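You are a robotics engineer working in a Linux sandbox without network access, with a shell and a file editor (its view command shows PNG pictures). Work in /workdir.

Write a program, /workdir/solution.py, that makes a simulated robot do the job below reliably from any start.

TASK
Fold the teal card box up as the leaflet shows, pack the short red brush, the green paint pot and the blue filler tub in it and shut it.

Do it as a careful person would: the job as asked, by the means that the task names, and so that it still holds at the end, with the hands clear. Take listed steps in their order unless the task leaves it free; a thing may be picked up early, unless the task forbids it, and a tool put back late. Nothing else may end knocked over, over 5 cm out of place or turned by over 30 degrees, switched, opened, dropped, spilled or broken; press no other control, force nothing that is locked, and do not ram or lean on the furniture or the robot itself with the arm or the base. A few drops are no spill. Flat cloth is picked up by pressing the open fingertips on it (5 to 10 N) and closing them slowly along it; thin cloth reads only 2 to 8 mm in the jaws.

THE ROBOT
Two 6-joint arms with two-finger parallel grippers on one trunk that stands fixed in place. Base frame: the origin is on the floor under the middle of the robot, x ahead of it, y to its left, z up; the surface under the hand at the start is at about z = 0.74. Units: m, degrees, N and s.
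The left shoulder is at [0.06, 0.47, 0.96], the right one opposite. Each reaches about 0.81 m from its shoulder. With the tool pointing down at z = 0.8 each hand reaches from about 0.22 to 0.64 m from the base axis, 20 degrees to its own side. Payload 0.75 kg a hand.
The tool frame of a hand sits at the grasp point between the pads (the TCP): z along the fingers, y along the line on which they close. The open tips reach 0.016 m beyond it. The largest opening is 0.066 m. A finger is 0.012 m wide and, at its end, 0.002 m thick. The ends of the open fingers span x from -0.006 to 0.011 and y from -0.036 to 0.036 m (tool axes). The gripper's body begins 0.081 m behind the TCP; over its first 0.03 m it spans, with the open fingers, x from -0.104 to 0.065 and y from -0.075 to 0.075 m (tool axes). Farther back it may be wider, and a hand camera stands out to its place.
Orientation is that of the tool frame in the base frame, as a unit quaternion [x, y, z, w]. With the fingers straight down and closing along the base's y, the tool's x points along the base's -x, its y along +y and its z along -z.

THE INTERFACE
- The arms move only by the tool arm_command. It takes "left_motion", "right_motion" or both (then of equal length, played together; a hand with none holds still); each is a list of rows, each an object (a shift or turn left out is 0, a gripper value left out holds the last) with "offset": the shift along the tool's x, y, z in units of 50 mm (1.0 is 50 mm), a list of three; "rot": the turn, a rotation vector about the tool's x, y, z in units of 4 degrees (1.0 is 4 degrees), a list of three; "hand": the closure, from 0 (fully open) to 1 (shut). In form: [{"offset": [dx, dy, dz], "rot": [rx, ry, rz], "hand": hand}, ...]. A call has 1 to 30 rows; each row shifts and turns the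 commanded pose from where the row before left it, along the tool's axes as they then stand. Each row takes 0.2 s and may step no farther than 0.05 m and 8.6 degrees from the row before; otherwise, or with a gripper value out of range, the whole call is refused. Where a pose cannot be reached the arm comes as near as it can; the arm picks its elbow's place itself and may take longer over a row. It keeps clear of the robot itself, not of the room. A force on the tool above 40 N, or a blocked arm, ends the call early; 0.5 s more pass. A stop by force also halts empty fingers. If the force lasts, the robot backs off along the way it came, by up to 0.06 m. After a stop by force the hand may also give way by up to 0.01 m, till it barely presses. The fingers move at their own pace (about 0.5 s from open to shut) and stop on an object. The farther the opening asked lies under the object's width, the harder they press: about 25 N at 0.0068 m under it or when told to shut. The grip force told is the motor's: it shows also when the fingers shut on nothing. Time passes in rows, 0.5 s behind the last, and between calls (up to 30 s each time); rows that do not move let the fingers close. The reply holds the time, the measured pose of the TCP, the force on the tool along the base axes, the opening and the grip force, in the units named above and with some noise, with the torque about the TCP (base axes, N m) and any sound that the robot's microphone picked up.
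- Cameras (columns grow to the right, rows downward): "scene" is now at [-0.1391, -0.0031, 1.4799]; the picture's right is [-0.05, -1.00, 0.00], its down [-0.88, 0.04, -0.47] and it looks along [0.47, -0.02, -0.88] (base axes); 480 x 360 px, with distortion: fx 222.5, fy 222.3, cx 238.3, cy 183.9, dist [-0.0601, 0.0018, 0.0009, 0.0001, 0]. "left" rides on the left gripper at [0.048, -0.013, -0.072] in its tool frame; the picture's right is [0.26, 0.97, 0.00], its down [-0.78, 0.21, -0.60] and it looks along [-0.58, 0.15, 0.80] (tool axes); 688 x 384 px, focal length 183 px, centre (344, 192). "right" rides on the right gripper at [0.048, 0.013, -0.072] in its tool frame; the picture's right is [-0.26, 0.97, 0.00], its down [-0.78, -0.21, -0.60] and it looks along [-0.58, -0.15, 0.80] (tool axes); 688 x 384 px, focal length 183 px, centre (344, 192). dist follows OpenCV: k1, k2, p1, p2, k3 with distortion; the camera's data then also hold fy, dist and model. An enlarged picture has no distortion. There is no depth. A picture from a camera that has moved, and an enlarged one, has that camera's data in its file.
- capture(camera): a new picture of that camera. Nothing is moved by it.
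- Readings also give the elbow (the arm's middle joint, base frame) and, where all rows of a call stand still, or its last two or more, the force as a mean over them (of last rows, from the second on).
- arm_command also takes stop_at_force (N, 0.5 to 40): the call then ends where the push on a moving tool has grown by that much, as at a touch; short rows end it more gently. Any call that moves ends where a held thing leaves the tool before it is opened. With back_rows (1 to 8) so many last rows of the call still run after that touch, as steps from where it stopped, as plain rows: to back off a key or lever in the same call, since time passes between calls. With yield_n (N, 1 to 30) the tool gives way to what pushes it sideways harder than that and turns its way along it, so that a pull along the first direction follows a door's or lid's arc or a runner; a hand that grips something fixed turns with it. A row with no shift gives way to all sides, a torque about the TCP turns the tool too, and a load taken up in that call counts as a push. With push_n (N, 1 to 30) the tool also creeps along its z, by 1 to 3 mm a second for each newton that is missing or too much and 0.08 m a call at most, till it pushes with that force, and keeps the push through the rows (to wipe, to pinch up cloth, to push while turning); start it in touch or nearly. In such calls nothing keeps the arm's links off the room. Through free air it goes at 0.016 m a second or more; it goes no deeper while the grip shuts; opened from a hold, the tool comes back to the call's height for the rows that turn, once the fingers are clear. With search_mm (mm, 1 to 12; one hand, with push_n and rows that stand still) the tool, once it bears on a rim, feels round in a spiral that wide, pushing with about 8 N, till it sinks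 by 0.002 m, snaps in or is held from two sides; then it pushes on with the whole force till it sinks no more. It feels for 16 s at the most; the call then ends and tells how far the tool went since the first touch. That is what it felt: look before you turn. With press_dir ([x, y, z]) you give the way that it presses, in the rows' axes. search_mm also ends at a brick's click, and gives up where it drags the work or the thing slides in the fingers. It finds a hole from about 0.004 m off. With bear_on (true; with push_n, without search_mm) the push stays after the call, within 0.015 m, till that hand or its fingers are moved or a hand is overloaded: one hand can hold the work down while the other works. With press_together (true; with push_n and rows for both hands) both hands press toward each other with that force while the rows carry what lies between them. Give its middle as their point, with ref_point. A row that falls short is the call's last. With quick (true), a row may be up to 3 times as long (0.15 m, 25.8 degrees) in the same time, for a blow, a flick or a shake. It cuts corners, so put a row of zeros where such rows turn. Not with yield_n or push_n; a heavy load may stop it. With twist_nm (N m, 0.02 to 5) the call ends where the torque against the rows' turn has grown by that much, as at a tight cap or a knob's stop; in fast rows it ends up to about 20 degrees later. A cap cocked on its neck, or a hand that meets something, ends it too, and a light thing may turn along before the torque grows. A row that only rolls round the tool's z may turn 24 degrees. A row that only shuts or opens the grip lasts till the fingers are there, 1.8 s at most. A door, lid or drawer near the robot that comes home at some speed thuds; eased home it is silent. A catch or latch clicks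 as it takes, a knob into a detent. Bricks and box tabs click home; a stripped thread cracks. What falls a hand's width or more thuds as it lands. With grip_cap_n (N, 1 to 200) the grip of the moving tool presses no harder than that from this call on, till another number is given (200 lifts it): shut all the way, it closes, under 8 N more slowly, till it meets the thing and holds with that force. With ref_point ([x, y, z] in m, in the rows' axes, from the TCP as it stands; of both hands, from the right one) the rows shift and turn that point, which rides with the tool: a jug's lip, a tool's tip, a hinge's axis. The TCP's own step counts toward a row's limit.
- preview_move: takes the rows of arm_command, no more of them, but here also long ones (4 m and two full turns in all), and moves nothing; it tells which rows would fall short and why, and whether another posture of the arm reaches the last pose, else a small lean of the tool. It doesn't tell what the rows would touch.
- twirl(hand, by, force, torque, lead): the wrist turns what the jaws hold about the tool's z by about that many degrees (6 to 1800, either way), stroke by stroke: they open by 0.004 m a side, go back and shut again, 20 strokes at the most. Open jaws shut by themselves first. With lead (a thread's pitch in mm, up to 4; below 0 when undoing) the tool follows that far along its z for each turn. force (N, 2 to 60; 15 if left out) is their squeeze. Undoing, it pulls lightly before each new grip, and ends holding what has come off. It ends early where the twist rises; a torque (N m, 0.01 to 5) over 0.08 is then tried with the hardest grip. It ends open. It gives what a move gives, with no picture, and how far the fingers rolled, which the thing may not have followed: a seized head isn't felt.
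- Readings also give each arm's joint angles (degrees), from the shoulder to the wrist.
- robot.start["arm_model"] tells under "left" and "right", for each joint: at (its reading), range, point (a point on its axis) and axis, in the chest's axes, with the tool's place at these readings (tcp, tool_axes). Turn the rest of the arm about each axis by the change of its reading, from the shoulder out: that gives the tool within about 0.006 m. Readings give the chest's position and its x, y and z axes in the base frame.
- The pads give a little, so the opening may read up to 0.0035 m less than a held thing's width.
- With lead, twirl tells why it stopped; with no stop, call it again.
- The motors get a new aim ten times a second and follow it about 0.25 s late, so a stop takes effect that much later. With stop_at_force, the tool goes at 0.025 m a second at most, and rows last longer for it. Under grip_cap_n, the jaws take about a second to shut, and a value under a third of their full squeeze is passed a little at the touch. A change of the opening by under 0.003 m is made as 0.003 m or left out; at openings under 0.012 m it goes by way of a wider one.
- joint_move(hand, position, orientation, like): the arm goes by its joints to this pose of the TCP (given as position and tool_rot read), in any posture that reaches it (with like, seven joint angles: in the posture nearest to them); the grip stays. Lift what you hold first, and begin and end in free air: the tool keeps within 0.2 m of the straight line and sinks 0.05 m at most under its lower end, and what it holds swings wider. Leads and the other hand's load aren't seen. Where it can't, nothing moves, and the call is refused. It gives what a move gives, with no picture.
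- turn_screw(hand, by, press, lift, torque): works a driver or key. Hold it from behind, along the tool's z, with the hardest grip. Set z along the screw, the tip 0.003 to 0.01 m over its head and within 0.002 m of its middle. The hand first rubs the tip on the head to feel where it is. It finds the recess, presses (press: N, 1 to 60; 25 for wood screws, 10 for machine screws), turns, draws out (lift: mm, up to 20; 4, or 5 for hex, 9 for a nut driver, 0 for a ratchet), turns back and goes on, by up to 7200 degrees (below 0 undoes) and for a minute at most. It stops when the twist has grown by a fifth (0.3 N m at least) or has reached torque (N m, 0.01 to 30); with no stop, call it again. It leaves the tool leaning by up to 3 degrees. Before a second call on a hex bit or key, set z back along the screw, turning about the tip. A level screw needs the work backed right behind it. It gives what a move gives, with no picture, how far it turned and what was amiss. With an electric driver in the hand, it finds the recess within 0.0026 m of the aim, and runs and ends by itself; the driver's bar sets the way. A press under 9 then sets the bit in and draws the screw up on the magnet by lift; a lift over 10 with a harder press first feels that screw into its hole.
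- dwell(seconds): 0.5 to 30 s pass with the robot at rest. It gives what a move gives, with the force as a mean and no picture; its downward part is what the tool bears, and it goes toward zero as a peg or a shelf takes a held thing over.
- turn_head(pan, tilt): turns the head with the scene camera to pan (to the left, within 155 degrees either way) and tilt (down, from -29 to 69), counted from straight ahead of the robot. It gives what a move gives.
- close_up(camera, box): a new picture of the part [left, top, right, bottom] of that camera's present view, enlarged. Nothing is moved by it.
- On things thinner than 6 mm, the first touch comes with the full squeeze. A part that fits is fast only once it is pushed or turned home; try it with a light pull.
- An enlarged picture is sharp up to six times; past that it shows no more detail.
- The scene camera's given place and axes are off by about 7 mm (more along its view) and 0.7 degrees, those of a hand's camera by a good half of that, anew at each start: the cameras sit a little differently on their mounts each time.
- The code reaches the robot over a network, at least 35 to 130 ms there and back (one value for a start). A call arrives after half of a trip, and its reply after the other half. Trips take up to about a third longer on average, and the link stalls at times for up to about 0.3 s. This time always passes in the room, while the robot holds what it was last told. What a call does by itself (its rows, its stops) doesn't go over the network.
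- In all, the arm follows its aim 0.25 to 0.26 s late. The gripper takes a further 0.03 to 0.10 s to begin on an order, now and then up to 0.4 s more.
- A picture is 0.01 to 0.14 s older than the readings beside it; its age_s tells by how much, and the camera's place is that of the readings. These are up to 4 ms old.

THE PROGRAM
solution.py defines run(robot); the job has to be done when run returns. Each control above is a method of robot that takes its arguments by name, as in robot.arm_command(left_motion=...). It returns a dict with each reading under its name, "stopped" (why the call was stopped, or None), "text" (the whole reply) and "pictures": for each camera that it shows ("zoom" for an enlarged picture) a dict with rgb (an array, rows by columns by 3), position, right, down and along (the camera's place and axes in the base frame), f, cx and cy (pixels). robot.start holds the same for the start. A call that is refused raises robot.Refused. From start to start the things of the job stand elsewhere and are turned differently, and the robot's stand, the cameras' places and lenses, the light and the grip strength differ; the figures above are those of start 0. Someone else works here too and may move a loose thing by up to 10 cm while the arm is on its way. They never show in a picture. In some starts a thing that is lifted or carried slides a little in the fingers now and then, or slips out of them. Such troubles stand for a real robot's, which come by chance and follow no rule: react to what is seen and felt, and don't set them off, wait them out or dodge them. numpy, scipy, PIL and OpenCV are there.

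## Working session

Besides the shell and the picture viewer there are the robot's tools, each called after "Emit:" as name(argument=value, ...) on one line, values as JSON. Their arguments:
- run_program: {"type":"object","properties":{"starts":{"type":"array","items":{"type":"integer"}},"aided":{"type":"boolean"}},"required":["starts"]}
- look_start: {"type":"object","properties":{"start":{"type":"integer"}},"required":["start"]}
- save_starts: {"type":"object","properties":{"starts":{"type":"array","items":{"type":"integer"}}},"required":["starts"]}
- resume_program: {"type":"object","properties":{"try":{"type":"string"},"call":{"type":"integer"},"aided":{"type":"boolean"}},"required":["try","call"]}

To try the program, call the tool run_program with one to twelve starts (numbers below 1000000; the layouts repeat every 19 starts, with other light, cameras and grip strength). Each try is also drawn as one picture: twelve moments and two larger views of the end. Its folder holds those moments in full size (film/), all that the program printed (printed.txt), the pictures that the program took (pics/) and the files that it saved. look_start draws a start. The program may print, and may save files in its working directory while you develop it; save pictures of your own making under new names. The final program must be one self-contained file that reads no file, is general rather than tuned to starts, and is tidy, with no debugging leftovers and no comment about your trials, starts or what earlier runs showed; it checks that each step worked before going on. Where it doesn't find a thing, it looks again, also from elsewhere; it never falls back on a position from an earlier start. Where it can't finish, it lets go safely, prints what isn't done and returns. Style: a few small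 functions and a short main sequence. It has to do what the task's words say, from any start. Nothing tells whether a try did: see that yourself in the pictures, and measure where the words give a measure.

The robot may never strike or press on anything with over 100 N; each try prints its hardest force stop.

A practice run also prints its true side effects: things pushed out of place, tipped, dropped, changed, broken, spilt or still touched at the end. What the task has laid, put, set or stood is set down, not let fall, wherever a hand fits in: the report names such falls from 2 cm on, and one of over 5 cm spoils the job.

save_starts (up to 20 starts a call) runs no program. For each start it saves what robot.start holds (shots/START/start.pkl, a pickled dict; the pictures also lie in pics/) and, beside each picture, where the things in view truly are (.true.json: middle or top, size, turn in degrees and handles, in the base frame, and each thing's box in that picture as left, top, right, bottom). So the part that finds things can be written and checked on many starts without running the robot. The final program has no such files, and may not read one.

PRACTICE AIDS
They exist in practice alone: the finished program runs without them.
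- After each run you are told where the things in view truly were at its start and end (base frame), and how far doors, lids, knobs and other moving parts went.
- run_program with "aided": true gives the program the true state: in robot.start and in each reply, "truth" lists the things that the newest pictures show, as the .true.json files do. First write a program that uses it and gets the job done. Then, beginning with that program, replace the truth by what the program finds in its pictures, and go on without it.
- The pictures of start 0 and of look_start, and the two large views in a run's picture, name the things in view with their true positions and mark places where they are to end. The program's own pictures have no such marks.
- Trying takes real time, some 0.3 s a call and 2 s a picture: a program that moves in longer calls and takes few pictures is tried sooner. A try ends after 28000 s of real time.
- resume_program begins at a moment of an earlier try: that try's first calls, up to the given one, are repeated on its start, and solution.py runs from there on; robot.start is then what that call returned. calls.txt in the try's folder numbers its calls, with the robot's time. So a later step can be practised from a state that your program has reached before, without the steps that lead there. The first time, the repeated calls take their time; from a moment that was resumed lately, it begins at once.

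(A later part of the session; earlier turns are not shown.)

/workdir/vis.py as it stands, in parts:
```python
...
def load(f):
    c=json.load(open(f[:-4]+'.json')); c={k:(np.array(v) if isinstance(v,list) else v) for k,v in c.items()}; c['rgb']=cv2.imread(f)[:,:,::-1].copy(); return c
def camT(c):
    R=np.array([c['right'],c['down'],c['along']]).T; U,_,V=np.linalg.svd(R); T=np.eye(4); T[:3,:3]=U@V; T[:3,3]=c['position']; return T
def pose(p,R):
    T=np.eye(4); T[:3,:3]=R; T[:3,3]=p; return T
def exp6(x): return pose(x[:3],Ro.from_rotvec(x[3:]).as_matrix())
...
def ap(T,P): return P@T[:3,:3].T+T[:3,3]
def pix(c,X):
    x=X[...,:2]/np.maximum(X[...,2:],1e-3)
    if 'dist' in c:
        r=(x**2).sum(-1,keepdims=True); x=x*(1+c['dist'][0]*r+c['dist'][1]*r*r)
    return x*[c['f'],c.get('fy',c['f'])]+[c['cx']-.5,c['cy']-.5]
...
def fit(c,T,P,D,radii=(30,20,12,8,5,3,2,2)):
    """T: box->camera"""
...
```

View /workdir/pics/m.png

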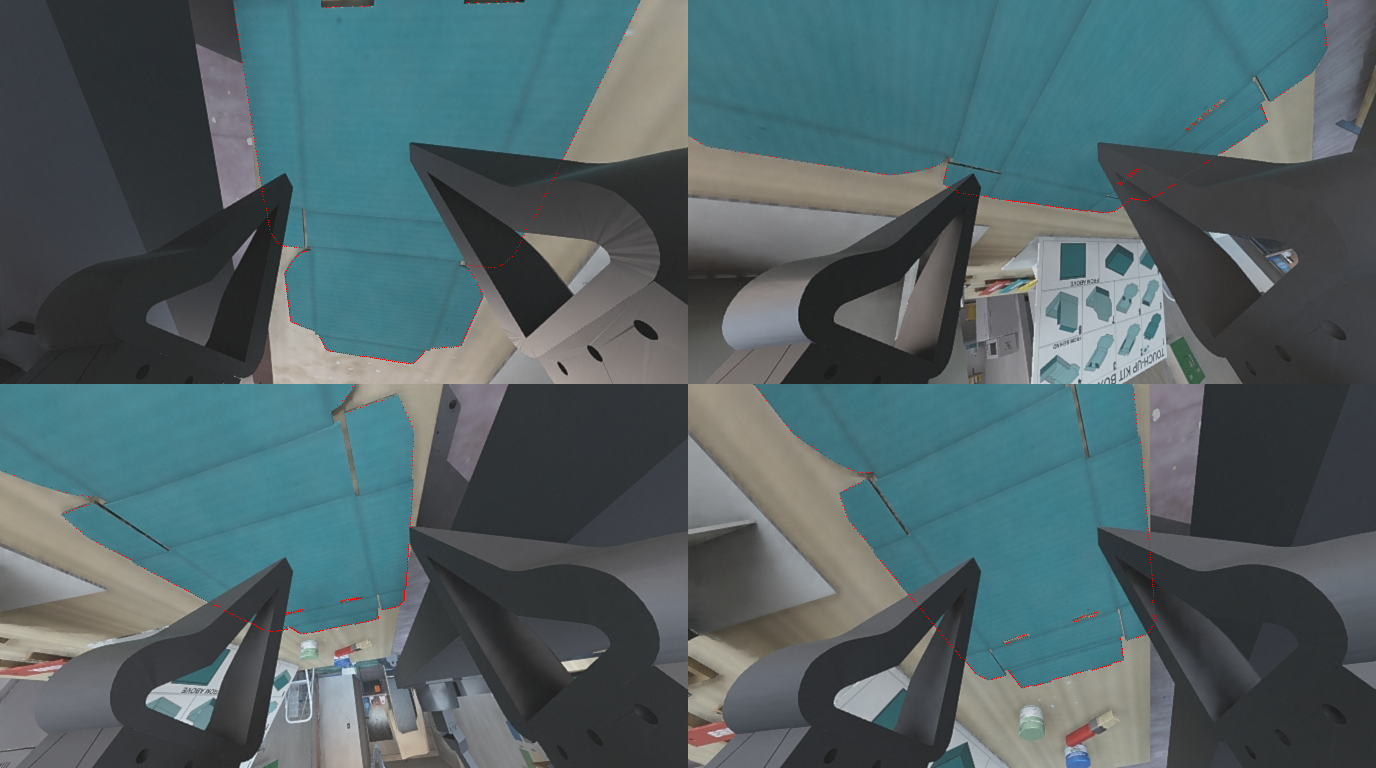

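```bash
cd /workdir; python3 an1.py 004_start10 >/dev/null; cat > kin.py <<'E'
from vis import *
IDX=[0,1,3,4,5,6]
class Kin:
    def __init__(s,m,chest=(0,0,.96)):
        s.at=np.radians(np.array(m['at'])[IDX]); s.pt=np.array(m['point'])[IDX]+chest; s.ax=np.array(m['axis'])[IDX]; s.ax/=np.linalg.norm(s.ax,axis=1,keepdims=True)
        s.rng=np.radians(np.array(m['range'])[IDX]); U,_,V=np.linalg.svd(np.array(m['tool_axes']).T); s.T0=pose(np.array(m['tcp'])+chest,U@V)
    def fk(s,q,full=False):
        T=np.eye(4); pts=[];axs=[]
        for i in range(6):
            pts.append(ap(T,s.pt[i])); axs.append(T[:3,:3]@s.ax[i])
            R=Ro.from_rotvec(s.ax[i]*(q[i]-s.at[i])).as_matrix(); T=T@pose(s.pt[i]-R@s.pt[i],R)
        T=T@s.T0
        return (T,np.array(pts),np.array(axs)) if full else T
    def jac(s,q):
        T,p,a=s.fk(q,True); return np.vstack([np.cross(a,T[:3,3]-p).T,a.T])
E
cat > an2.py <<'E'
from kin import *
import sys,glob
from scipy.optimize import least_squares
np.set_printoptions(precision=2,suppress=True,linewidth=200)
for run in sorted(glob.glob('runs/'+sys.argv[1])):
  L=pickle.load(open(run+'/log.pkl','rb')); res=pickle.load(open(run+'/fit.pkl','rb'))
  for h in ('left','right'):
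    K=Kin(L[0][3]['arm_model'][h])
    D=[x for x in res if x[0]==h and np.linalg.norm(x[2][:3,3]-x[3][:3,3])<.02 and x[4]['n']>95]
    Q=np.radians([np.delete(x[1][h+'_joint angles'],2) for x in D])
    print(run,h,len(D),'fk err',np.std([K.fk(q)[:3,3]-x[2][:3,3] for q,x in zip(Q,D)],0)*1000)
    E=np.array([np.r_[x[3][:3,3]-x[2][:3,3],Ro.from_matrix(x[3][:3,:3]@x[2][:3,:3].T).as_rotvec()] for x in D])
    def cols(q,T,mode):
        J=K.jac(q); R=T[:3,:3]; _,p,a=K.fk(q,True); C=[]
        C+=list(np.block([[R,np.zeros((3,3))],[np.zeros((3,3)),R]]).T)
        C+=[np.r_[1,0,0,0,0,0],np.r_[0,1,0,0,0,0],np.r_[0,0,1,0,0,0],np.r_[np.cross([0,0,1],T[:3,3]-[.34,-.2,.74]),0,0,1]]
        if 'j' in mode: C+=list(J.T[1:5])
        if 'r' in mode: C+=[np.r_[0,0,0,x] for x in np.eye(3)[:2]]
        if 'g' in mode:
            com=[(p[1]+p[2])/2,(p[2]+p[4])/2,T[:3,3]-.11*R[:,2]]; m=[.8,.8,.9]; first=[1,2,5]
            for j in range(1,5):
                tau=sum(mm*np.cross(c-p[j],[0,0,-9.8])@a[j] for c,mm,f in zip(com,m,first) if f>=j)
                C.append(J[:,j]*tau)
        return np.array(C).T
    W=np.r_[1000,1000,1000,150,150,150]
    for mode in ('','r','j','g','jg','jrg'):
        A=np.vstack([cols(q,x[2],mode)*W[:,None] for q,x in zip(Q,D)]); b=(E*W).ravel()
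        x=np.linalg.solve(A.T@A+np.eye(A.shape[1])*30,A.T@b); r=(b-A@x).reshape(-1,6)/W
        print(' ',mode.ljust(4),r[:,:3].std(0)*1000,np.degrees(r[:,3:].std(0)),'|',x[:3]*1000,np.degrees(x[3:6]),x[6:9]*1000,np.degrees(x[9:]))
E
python3 an2.py '004*'
```

```text
runs/004_start10 left 4 fk err [0.26 0.1  0.22]
       [1.63 1.48 1.7 ] [0.09 0.55 0.89] | [3.56 5.56 3.29] [-2.43  0.71 -1.73] [2.62 0.58 7.6 ] [0.34]
  r    [1.6  1.5  1.68] [0.26 0.18 0.3 ] | [3.58 5.68 2.76] [-0.07  0.24 -2.59] [1.34 0.46 7.09] [-0.05  2.42 -1.24]
  j    [0.14 0.51 0.35] [0.11 0.12 0.16] | [-5.31  0.53  8.69] [ 0.22 -0.14 -2.8 ] [ -7.5   -6.62 -10.16] [-1.05 -2.92  1.43 -1.91  4.01]
  g    [1.91 1.24 0.54] [0.23 0.47 0.56] | [-6.04  4.53 12.86] [-1.83  0.06 -1.47] [-1.6  -1.62  8.16] [ 0.94 -0.24  0.76 -1.85 -2.09]
  jg   [0.29 0.28 0.31] [0.11 0.06 0.14] | [-1.18  2.52  5.31] [-0.45  0.65 -2.66] [-5.97 -4.62 -8.54] [-0.93 -1.52 -0.93 -2.47  2.91 -0.05  0.41  3.15 -0.32]
  jrg  [0.16 0.04 0.13] [0.09 0.07 0.06] | [-2.83  1.11  6.15] [-0.21 -0.12 -2.76] [ -6.88  -1.02 -19.84] [-0.71 -2.28 -1.03 -1.92  2.96  1.71  1.01 -0.12  0.46  0.03 -0.61]
runs/004_start10 right 19 fk err [0.26 0.24 0.25]
       [3.76 2.62 3.21] [0.76 0.76 0.46] | [-0.05  5.72 -2.03] [ 0.06  0.32 -2.51] [-1.32 -2.51  2.01] [2.35]
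  r    [3.14 2.16 3.2 ] [0.87 0.75 0.5 ] | [ 0.02  5.8  -1.74] [-0.33 -0.14 -4.29] [ 0.91 -3.51  2.29] [ 0.91 -2.54  0.97]
  j    [1.52 0.9  2.42] [0.4  0.45 0.17] | [-0.45  5.45 -5.86] [-0.24 -0.22 -2.55] [ 4.6   5.69 -3.79] [ 0.63 -0.41  0.09 -2.64  2.39]
  g    [2.76 2.69 2.39] [1.   0.78 0.43] | [-0.13  4.84  3.09] [ 0.12 -0.15 -3.33] [12.74  6.34 13.48] [ 1.29 -0.07  0.87 10.67  1.01]
  jg   [1.5  0.82 2.3 ] [0.43 0.46 0.18] | [-0.45  5.47 -6.5 ] [-0.21 -0.22 -2.61] [ 3.35  5.11 -2.68] [ 0.6   0.68 -0.9  -2.72  2.1  -0.12  0.29 -1.06 -0.76]
  jrg  [1.49 0.85 2.16] [0.43 0.46 0.18] | [-0.49  5.43 -5.41] [-0.23 -0.24 -2.2 ] [ 2.17  6.32 -3.73] [ 0.66 -0.31 -0.57 -3.31  1.63  0.08  1.01 -0.07  0.31 -1.22 -0.47]
runs/004_start11 left 15 fk err [0.27 0.23 0.32]
       [1.38 1.35 1.31] [0.49 0.62 0.29] | [-0.34  0.56  1.65] [-0.25  0.19  2.3 ] [6.13 5.86 3.28] [1.13]
  r    [1.34 1.08 1.31] [0.2  0.51 0.32] | [-0.3   0.38  0.41] [-0.11 -0.56  1.35] [4.26 6.03 2.18] [0.5  0.91 1.01]
  j    [1.02 0.61 1.15] [0.16 0.54 0.17] | [-0.31  0.03 -0.92] [-0.1  -0.57  1.66] [7.74 3.16 0.85] [ 0.35 -0.11  0.12  0.68  1.2 ]
  g    [1.38 0.61 1.3 ] [0.19 0.5  0.24] | [-0.05  0.15  2.08] [-0.1  -0.43  1.45] [ 7.18  2.19 10.23] [ 0.48  0.02  0.26  2.38 -0.19]
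  jg   [0.93 0.51 1.02] [0.17 0.52 0.18] | [-0.16  0.24  0.07] [-0.03 -0.55  1.57] [ 7.44  0.91 -4.85] [ 0.14 -2.64  2.12  0.41  1.81  0.18 -0.45  1.13  0.36]
  jrg  [0.92 0.52 1.04] [0.16 0.52 0.18] | [-0.16  0.27  0.02] [-0.02 -0.57  1.52] [ 7.18  1.16 -6.19] [ 0.1  -2.8   2.01  0.43  1.78  0.17  0.08  0.18 -0.41  1.04  0.3 ]
runs/004_start11 right 21 fk err [0.15 0.27 0.21]
       [1.35 1.86 1.18] [0.7  0.59 0.27] | [ 1.29 -2.15  5.64] [-0.96 -0.02 -1.12] [ 1.7  -2.57  5.3 ] [-1.16]
  r    [1.36 1.87 1.18] [0.58 0.47 0.25] | [ 1.29 -2.15  5.66] [-0.54 -0.37 -1.15] [ 1.72 -2.6   5.31] [-1.19  1.32  2.11]
  j    [0.94 0.8  0.75] [0.14 0.19 0.2 ] | [ 1.42 -2.21  2.41] [-0.57 -0.31 -3.11] [ 8.   -6.88 -0.71] [-1.37 -0.17 -0.2   2.89  1.41]
  g    [1.99 0.91 1.  ] [0.52 0.75 0.76] | [ 1.29 -2.09 -3.3 ] [-0.94 -0.11 -1.9 ] [ 4.89 -1.58 -2.47] [ -1.28  -0.01   0.2  -14.3   -2.1 ]
  jg   [0.96 0.69 0.77] [0.17 0.18 0.18] | [ 1.43 -2.15  2.75] [-0.57 -0.31 -3.09] [ 7.74 -7.19 -0.29] [-1.35 -0.08  0.09  2.85  1.43 -0.   -0.14 -0.72  0.31]
  jrg  [0.9  0.67 0.7 ] [0.15 0.2  0.16] | [ 1.41 -2.16  3.26] [-0.53 -0.32 -2.79] [ 6.88 -6.41  1.58] [-1.31  0.31 -0.08  2.41  1.13  0.34  0.3  -0.04 -0.06 -0.91  0.22]
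```

```bash
cd /workdir; cat >> kin.py <<'E'
    def ik(s,T,q,n=30):
        q=np.array(q,float)
        for i in range(n):
            F=s.fk(q); e=np.r_[T[:3,3]-F[:3,3],Ro.from_matrix(T[:3,:3]@F[:3,:3].T).as_rotvec()]
            if np.linalg.norm(e)<1e-6: break
            J=s.jac(q); d=np.linalg.solve(J.T@J+1e-5*np.eye(6),J.T@e); q=np.clip(q+d/max(1,abs(d).max()/.4),s.rng[:,0],s.rng[:,1])
        return q,np.linalg.norm(e[:3])+.2*np.linalg.norm(e[3:])
E
cat > an3.py <<'E'
from kin import *
import sys,glob
np.set_printoptions(precision=2,suppress=True,linewidth=200)
for run in sorted(glob.glob('runs/004_start11')):
  L=pickle.load(open(run+'/log.pkl','rb')); h='right'; K=Kin(L[0][3]['arm_model'][h])
  T=pose([0.3,-0.48,1.0],np.diag([-1.,1,-1])); i=0
  for n,f,k,r in L:
    if f=='arm_command' and h+'_motion' in k and i<17:
        i+=1
        for row in k[h+'_motion']: Tp=T; T=T@exp6(np.r_[np.array(row['offset'])*.05,np.radians(row['rot'])*4])
        q=np.radians(np.delete(r[h+'_joint angles'],2)); qc,e=K.ik(T,q); qp,e=K.ik(Tp,q)
        print(np.degrees(q).round(0),np.degrees(qc-qp).round(1),np.degrees(q-qc),r[h+'_contact_force'], (K.jac(q).T@np.r_[r[h+'_contact_force'],r[h+'_moment']]))
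print(L[0][3]['arm_model']['right'])
E
python3 an3.py
```

```text
[ 34.  17. 108.  18.  57. -59.] [ 2.1  4.8 -4.3  1.4  0.2 -6.4] [-0.28  0.05  1.03 -0.33  0.03  0.35] [-7.6, -4.1, 0.9] [ 0.76  0.51  2.94 -0.1   1.71  0.05]
[ 42.  13. 127.  -8.  37. 122.] [ 0.2  0.6 -0.2 -0.7  1.1  8.5] [-0.24  0.36  0.5   0.    0.21 -0.29] [-4.3, -5.5, 2.1] [-0.45  0.24  2.43 -0.12  1.29 -0.05]
[ 42.  14. 122.  20.  43.  96.] [-0.4  0.9 -1.8  8.9  2.4 -7.8] [ 0.4   0.33  0.74 -0.64  0.05  0.51] [-7.1, -3.6, 2.0] [0.97 0.26 2.65 0.08 1.49 0.08]
[ 28.   9. 133.  26.  25. -41.] [ -1.8  -0.1   0.6   3.9  -0.7 -13.2] [ 0.32  1.12  0.06 -0.15  0.21  0.42] [5.8, 5.1, -3.5] [ 0.3   0.3  -2.23  0.3  -1.    0.06]
[ 34.   2. 143.  29.  31. -86.] [ 1.6 -1.1  1.4 -0.7  0.9 -5.7] [-0.15  0.87  0.02  0.05 -0.05  0.3 ] [6.0, 3.7, -3.5] [-0.53 -0.07 -2.41  0.22 -1.38  0.09]
[ 48.  17. 112.  -6.  60. -37.] [ 2.4  5.3 -9.  -4.4  9.1  6.4] [-0.4   0.05  1.11  0.63 -0.37 -0.59] [-4.4, -5.5, 1.5] [-0.19  0.26  2.37  0.01  1.38 -0.09]
[ 55.  21. 104.   5.  69.  76.] [ 0.4 -0.2 -0.   0.9 -0.2  8. ] [-0.18  0.52  0.89 -0.21 -0.08 -0.27] [-2.2, -3.7, -0.4] [ 0.08  0.7   1.75 -0.18  0.94 -0.13]
[ 36.  22. 115.  15.  63.  70.] [-5.2  1.3  2.2  2.1 -0.9 -2.1] [ 0.31  0.32 -0.05 -0.18 -0.06  0.42] [1.6, -0.1, 3.7] [-0.4  -1.2  -0.88 -0.05  0.11  0.08]
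[ 32.   6. 140.  39.  16.  34.] [ -0.9  -1.4   4.1  14.6  -8.4 -16.4] [ 0.24  1.17 -0.35 -0.78  0.75  0.47] [4.8, 5.8, -2.6] [ 0.54 -0.05 -2.38  0.29 -0.62  0.04]
[ 22.  16. 110.  12.  69.  -9.] [ 0.4  1.6 -3.5 -2.8  4.9 -4.7] [-0.38  0.27  0.92  0.01 -0.23  0.57] [-7.4, -2.8, 1.0] [ 0.23  0.36  2.65 -0.02  1.49  0.13]
[ 51.  17. 120.  -2.  46.  57.] [ 6.2  2.1 -0.4 -5.  -2.1 15.8] [-0.19  0.15  0.22  0.6   0.29 -0.93] [0.1, -1.7, 3.5] [-0.34 -0.89 -0.04 -0.2   0.41 -0.06]
[ 36.   7. 128.   6.  62.  11.] [ -4.   -2.    1.5   0.    5.  -10.3] [ 0.22  1.16 -0.04 -0.03 -0.55  0.11] [5.5, 4.6, -4.0] [-0.06  0.12 -2.35  0.11 -1.66  0.08]
[41. 28. 95.  3. 78. 90.] [ 0.4  2.7 -4.6 -0.1  2.4  8.4] [-0.32  0.37  0.92 -0.02 -0.17 -0.42] [-6.6, -6.8, 0.4] [-0.13  0.78  3.09 -0.17  1.66 -0.1 ]
[ 51.  12. 123.  20.  43.  15.] [ 0.5 -0.9  2.1  3.9 -2.6 -9.9] [-0.3   1.45 -0.13 -0.42  0.45  0.64] [5.2, 5.7, -3.1] [-0.55  0.29 -2.25  0.11 -1.38  0.06]
[ 43. -12. 147.  -5.  37. -43.] [-1.8 -3.2  3.2 -2.3 -1.4 -7.6] [ 0.14  0.93 -0.08  0.14  0.35  0.19] [4.5, 5.4, -0.8] [ 0.15 -0.43 -2.56  0.18 -1.25  0.13]
[ 44.   3. 141.  11.  27. 107.] [ 0.4  0.5 -0.   0.3 -1.1  7.9] [-0.4   0.    0.75  0.29  0.1  -1.04] [-2.0, -4.0, 1.8] [-0.16  0.23  1.61 -0.34  0.87 -0.17]
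[ 36.   0. 143.   5.  39. -59.] [ 0.1 -0.5  0.5 -1.2 -0.2 -6.7] [-0.2   0.98 -0.09  0.24 -0.07  0.04] [5.4, 4.7, -4.7] [-0.1  -0.   -2.42  0.22 -1.56  0.14]
{'at': [52.16, 17.61, 0.0, 77.15, 0.06, 86.5, 51.84], 'range': [[-175.0, 175.0], [-104.0, 70.0], [0.0, 0.0], [2.0, 178.0], [-175.0, 175.0], [-105.0, 126.0], [-175.0, 175.0]], 'point': [[0.06, -0.47, -0.0481], [0.06, -0.47, 0.0], [0.06, -0.47, 0.0], [0.1505, -0.3535, 0.2679], [0.2728, -0.1961, 0.2513], [0.3339, -0.1174, 0.243], [0.3324, -0.1192, 0.1383]], 'axis': [[0.0, 0.0, 1.0], [-0.7897, 0.6135, 0.0], [0.0, 0.0, 0.0], [-0.7897, 0.6135, 0.0], [0.6114, 0.787, -0.083], [-0.7897, 0.6136, 0.001], [-0.0143, -0.0168, -0.9998]], 'slides': [False, False, False, False, False, False, False], 'tcp': [0.3311, -0.1208, 0.0434], 'tool_axes': [[-0.9999, -0.0046, 0.0136], [-0.0048, 0.9998, -0.0167], [-0.0135, -0.0168, -0.9998]]}
```

```bash
cd /workdir; cat > exp/e2.py <<'E'
import numpy as np, pickle
def run(robot):
    out=[]
    robot.joint_move(hand='left',position=[0.35,0.4,1.0],orientation=[0,1,0,0])
    for h,p in (('right',[0.3,-0.1,0.8]),('left',[0.3,-0.02,0.8])):
        r=robot.joint_move(hand=h,position=p,orientation=[0,1,0,0])
        for g in (0,.3,.6,1):
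            r=robot.arm_command(**{h+'_motion':[{'hand':g},{},{},{}]})
            a=robot.capture(camera=h)['pictures'][h]
            b=robot.close_up(camera=h,box=[244,110,444,222])['pictures']['zoom']
            out.append((h,r[h+'_finger_gap'],r[h+'_position'],r[h+'_tool_rot'],a,b))
        robot.joint_move(hand=h,position=[0.35,0.4 if h=='left' else -0.4,1.0],orientation=[0,1,0,0])
    pickle.dump(out,open('f.pkl','wb'))
E
cp exp/e2.py solution.py
```

```text
(no output)
```

Emit:
run_program(starts=[0])

```text
start 0: the program ran to its end; ended at 22 s after 29 calls; force stops 0; side effects: none; picture: runs/005_start0/film.png
truly, at the start (base frame, m): teal card box middle [0.324, -0.05, 0.741], turned -160.0 degrees; short red brush middle [0.38, 0.311, 0.748], turned -38.0 degrees; teal card box inside top [0.325, -0.051, 0.743], turned -160.0 degrees; green paint pot middle [0.413, 0.16, 0.757], turned 0.0 degrees; blue filler tub middle [0.491, 0.271, 0.754], turned 42.0 degrees; teal card box left front ear middle [0.388, 0.093, 0.742], turned to -0.0 degrees (shut 90.0, open 0.0); teal card box inner wall middle [0.269, 0.101, 0.742], turned to -0.0 degrees (shut 90.0, open 0.0); teal card box wall top middle [0.278, 0.077, 0.742], turned to -0.0 degrees (shut 90.0, open 0.0); teal card box right side middle [0.222, -0.087, 0.741], turned to 0.0 degrees (shut 90.0, open 0.0); leaflet middle [0.644, 0.089, 0.873], turned -90.0 degrees; teal card box front wall middle [0.287, 0.053, 0.742], turned to 0.0 degrees (shut 90.0, open 0.0); teal card box back wall middle [0.362, -0.152, 0.741], turned to 0.0 degrees (shut 90.0, open 0.0); teal card box right front ear middle [0.183, 0.018, 0.742], turned to 0.0 degrees (shut 90.0, open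 0.0); teal card box right back ear middle [0.259, -0.189, 0.741], turned to 0.0 degrees (shut 90.0, open 0.0); teal card box left side middle [0.427, -0.012, 0.741], turned to 0.0 degrees (shut 90.0, open 0.0); teal card box left back ear middle [0.464, -0.114, 0.742], turned to 0.0 degrees (shut 90.0, open 0.0)
truly, at the end (base frame, m): teal card box middle [0.324, -0.05, 0.741], turned -160.0 degrees; short red brush middle [0.38, 0.311, 0.748], turned -38.0 degrees; teal card box inside top [0.325, -0.051, 0.743], turned -160.0 degrees; green paint pot middle [0.413, 0.16, 0.757], turned 0.0 degrees; blue filler tub middle [0.491, 0.271, 0.754], turned 42.0 degrees; teal card box lid flap middle [0.432, -0.343, 0.742], turned to 0.0 degrees (shut 90.0, open 0.0); teal card box right lid wing middle [0.305, -0.287, 0.742], turned to 0.0 degrees (shut 90.0, open 0.0); teal card box lid middle [0.398, -0.25, 0.742], turned to 0.0 degrees (shut 90.0, open 0.0); leaflet middle [0.626, -0.38, 0.873], turned 90.0 degrees; teal card box right back ear middle [0.259, -0.189, 0.741], turned to 0.0 degrees (shut 90.0, open 0.0); teal card box left lid wing middle [0.492, -0.219, 0.742], turned to 0.0 degrees (shut 90.0, open 0.0); teal card box back wall middle [0.362, -0.152, 0.741], turned to 0.0 degrees (shut 90.0, open 0.0); teal card box left front ear middle [0.388, 0.093, 0.742], turned to -0.0 degrees (shut 90.0, open 0.0); teal card box inner wall middle [0.269, 0.101, 0.742], turned to -0.0 degrees (shut 90.0, open 0.0); teal card box left back ear middle [0.464, -0.114, 0.742], turned to 0.0 degrees (shut 90.0, open 0.0); teal card box wall top middle [0.278, 0.077, 0.742], turned to -0.0 degrees (shut 90.0, open 0.0)
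truly, parts that move: teal card box left front ear turns from 90 (shut) to 0 (open) degrees: -0 at the start, -0 to -0 on the way, -0 at the end; teal card box inner wall turns from 90 (shut) to 0 (open) degrees: -0 at the start, -0 to -0 on the way, -0 at the end; teal card box wall top turns from 90 (shut) to 0 (open) degrees: -0 at the start, -0 to -0 on the way, -0 at the end; teal card box right side turns from 90 (shut) to 0 (open) degrees: 0 at the start, 0 to 0 on the way, 0 at the end; teal card box front wall turns from 90 (shut) to 0 (open) degrees: 0 at the start, 0 to 0 on the way, 0 at the end; teal card box back wall turns from 90 (shut) to 0 (open) degrees: 0 at the start, 0 to 0 on the way, 0 at the end; teal card box right front ear turns from 90 (shut) to 0 (open) degrees: 0 at the start, 0 to 0 on the way, 0 at the end; teal card box right back ear turns from 90 (shut) to 0 (open) degrees: 0 at the start, 0 to 0 on the way, 0 at the end
```

```bash
cd /workdir; python3 -c "
import pickle,glob,cv2,numpy as np
o=pickle.load(open(sorted(glob.glob('runs/*/f.pkl'))[-1],'rb'))
for x in o: print(x[:2],x[5]['f'],x[5]['cx'],x[5]['cy'],x[5]['rgb'].shape,x[4]['f'])
g=lambda i:(255*(o[i][5]['rgb'][:,:,::-1]/255.)**.6).astype(np.uint8)
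cv2.imwrite('pics/m.png',np.vstack([np.hstack([g(0),g(4)]),np.hstack([g(2),g(6)]),np.hstack([g(3),g(7)])]))
"
```

```text
('right', 0.0661) 626.6 344.0 281.1 (384, 688, 3) 182.7
('right', 0.0461) 626.6 344.0 281.1 (384, 688, 3) 182.7
('right', 0.0259) 626.6 344.0 281.1 (384, 688, 3) 182.7
('right', 0.0) 626.6 344.0 281.1 (384, 688, 3) 182.7
('left', 0.0661) 626.6 344.0 281.1 (384, 688, 3) 182.7
('left', 0.0461) 626.6 344.0 281.1 (384, 688, 3) 182.7
('left', 0.0259) 626.6 344.0 281.1 (384, 688, 3) 182.7
('left', 0.0) 626.6 344.0 281.1 (384, 688, 3) 182.7
```

View /workdir/pics/m.png

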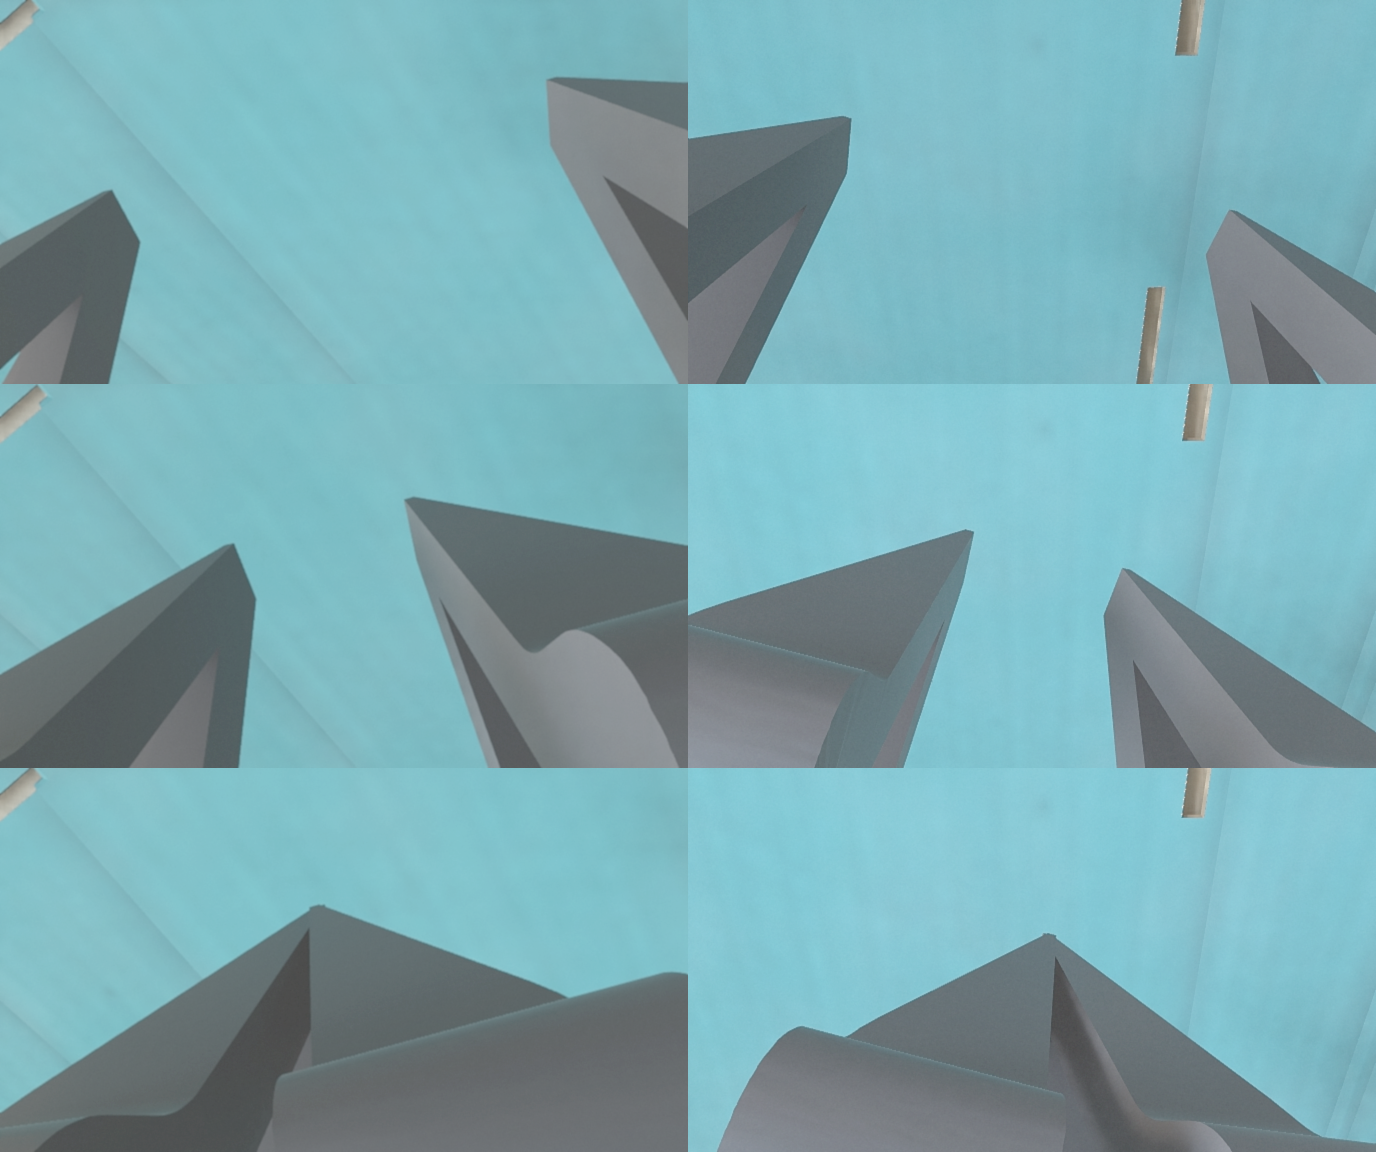

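```bash
cd /workdir; cat > an4.py <<'E'
from vis import *
import glob
from scipy.optimize import least_squares
np.set_printoptions(precision=2,suppress=True,linewidth=200)
o=pickle.load(open(sorted(glob.glob('runs/*/f.pkl'))[-1],'rb'))
for i,pts in ((0,[(112,190),(139,242),(547,81),(551,145),(555,77)]),(4,[(163,119),(159,174),(543,210),(518,256)])):
    h,g,p,q,a,b=o[i]; Tt=pose(p,Ro.from_quat(q).as_matrix()); C=np.linalg.inv(Tt)@camT(b); print(h,np.round(C,4))
    def f(x):
        P=np.array([[x[0],-33.05,x[2]],[x[0]-x[3],-33.05,x[2]+x[4]],[x[0],33.05,x[2]],[x[0]-x[3],33.05,x[2]+x[4]]])+[0,x[1],0]
        return (pix(b,ap(np.linalg.inv(C),P/1000))-pts[:4]).ravel()
    s=least_squares(f,[8,0,16,12,0]); print(s.x,s.fun)
# all starts, plain pictures
for h in ('right','left'):
  out=[];ims=[]
  for i in range(19):
    s=pickle.load(open(f'shots/{i}/start.pkl','rb')); c=s['pictures'][h]; Tt=pose(s[h+'_position'],Ro.from_quat(s[h+'_tool_rot']).as_matrix()); C=np.linalg.inv(Tt)@camT(c)
    out.append(np.r_[C[:3,3]*1000,np.degrees(Ro.from_matrix(C[:3,:3]).as_rotvec()),c['f']])
    ims.append(cv2.resize(c['rgb'][125:205,255:435,::-1],None,fx=2,fy=2))
  print(np.mean(out,0),np.std(out,0))
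  cv2.imwrite(f'pics/m_{h}.png',np.vstack([np.hstack((ims+ims)[r*4:r*4+4]) for r in range(5)]))
E
python3 an4.py
```

```text
right [[-0.26 -0.77 -0.58  0.05]
 [ 0.97 -0.21 -0.15  0.01]
 [ 0.   -0.6   0.8  -0.07]
 [ 0.    0.    0.    1.  ]]
[12.34 -0.04 13.1   9.69 -0.27] [-0.24  0.17  0.28 -0.08 -0.55  0.01  0.56 -0.1 ]
left [[ 0.26 -0.78 -0.58  0.05]
 [ 0.97  0.21  0.15 -0.01]
 [ 0.   -0.6   0.8  -0.07]
 [ 0.    0.    0.    1.  ]]
[ 4.5   2.21 23.55 10.38  0.5 ] [ 0.5  -0.49 -0.36 -0.2   0.01  0.65 -0.2   0.1 ]
[ 48.36  12.87 -72.54 -25.68 -33.34 100.85 182.7 ] [0.53 0.44 0.17 0.06 0.07 0.07 0.  ]
[ 48.37 -12.82 -72.07 -31.14 -23.96  72.41 182.7 ] [0.95 1.08 0.16 0.08 0.07 0.06 0.  ]
```

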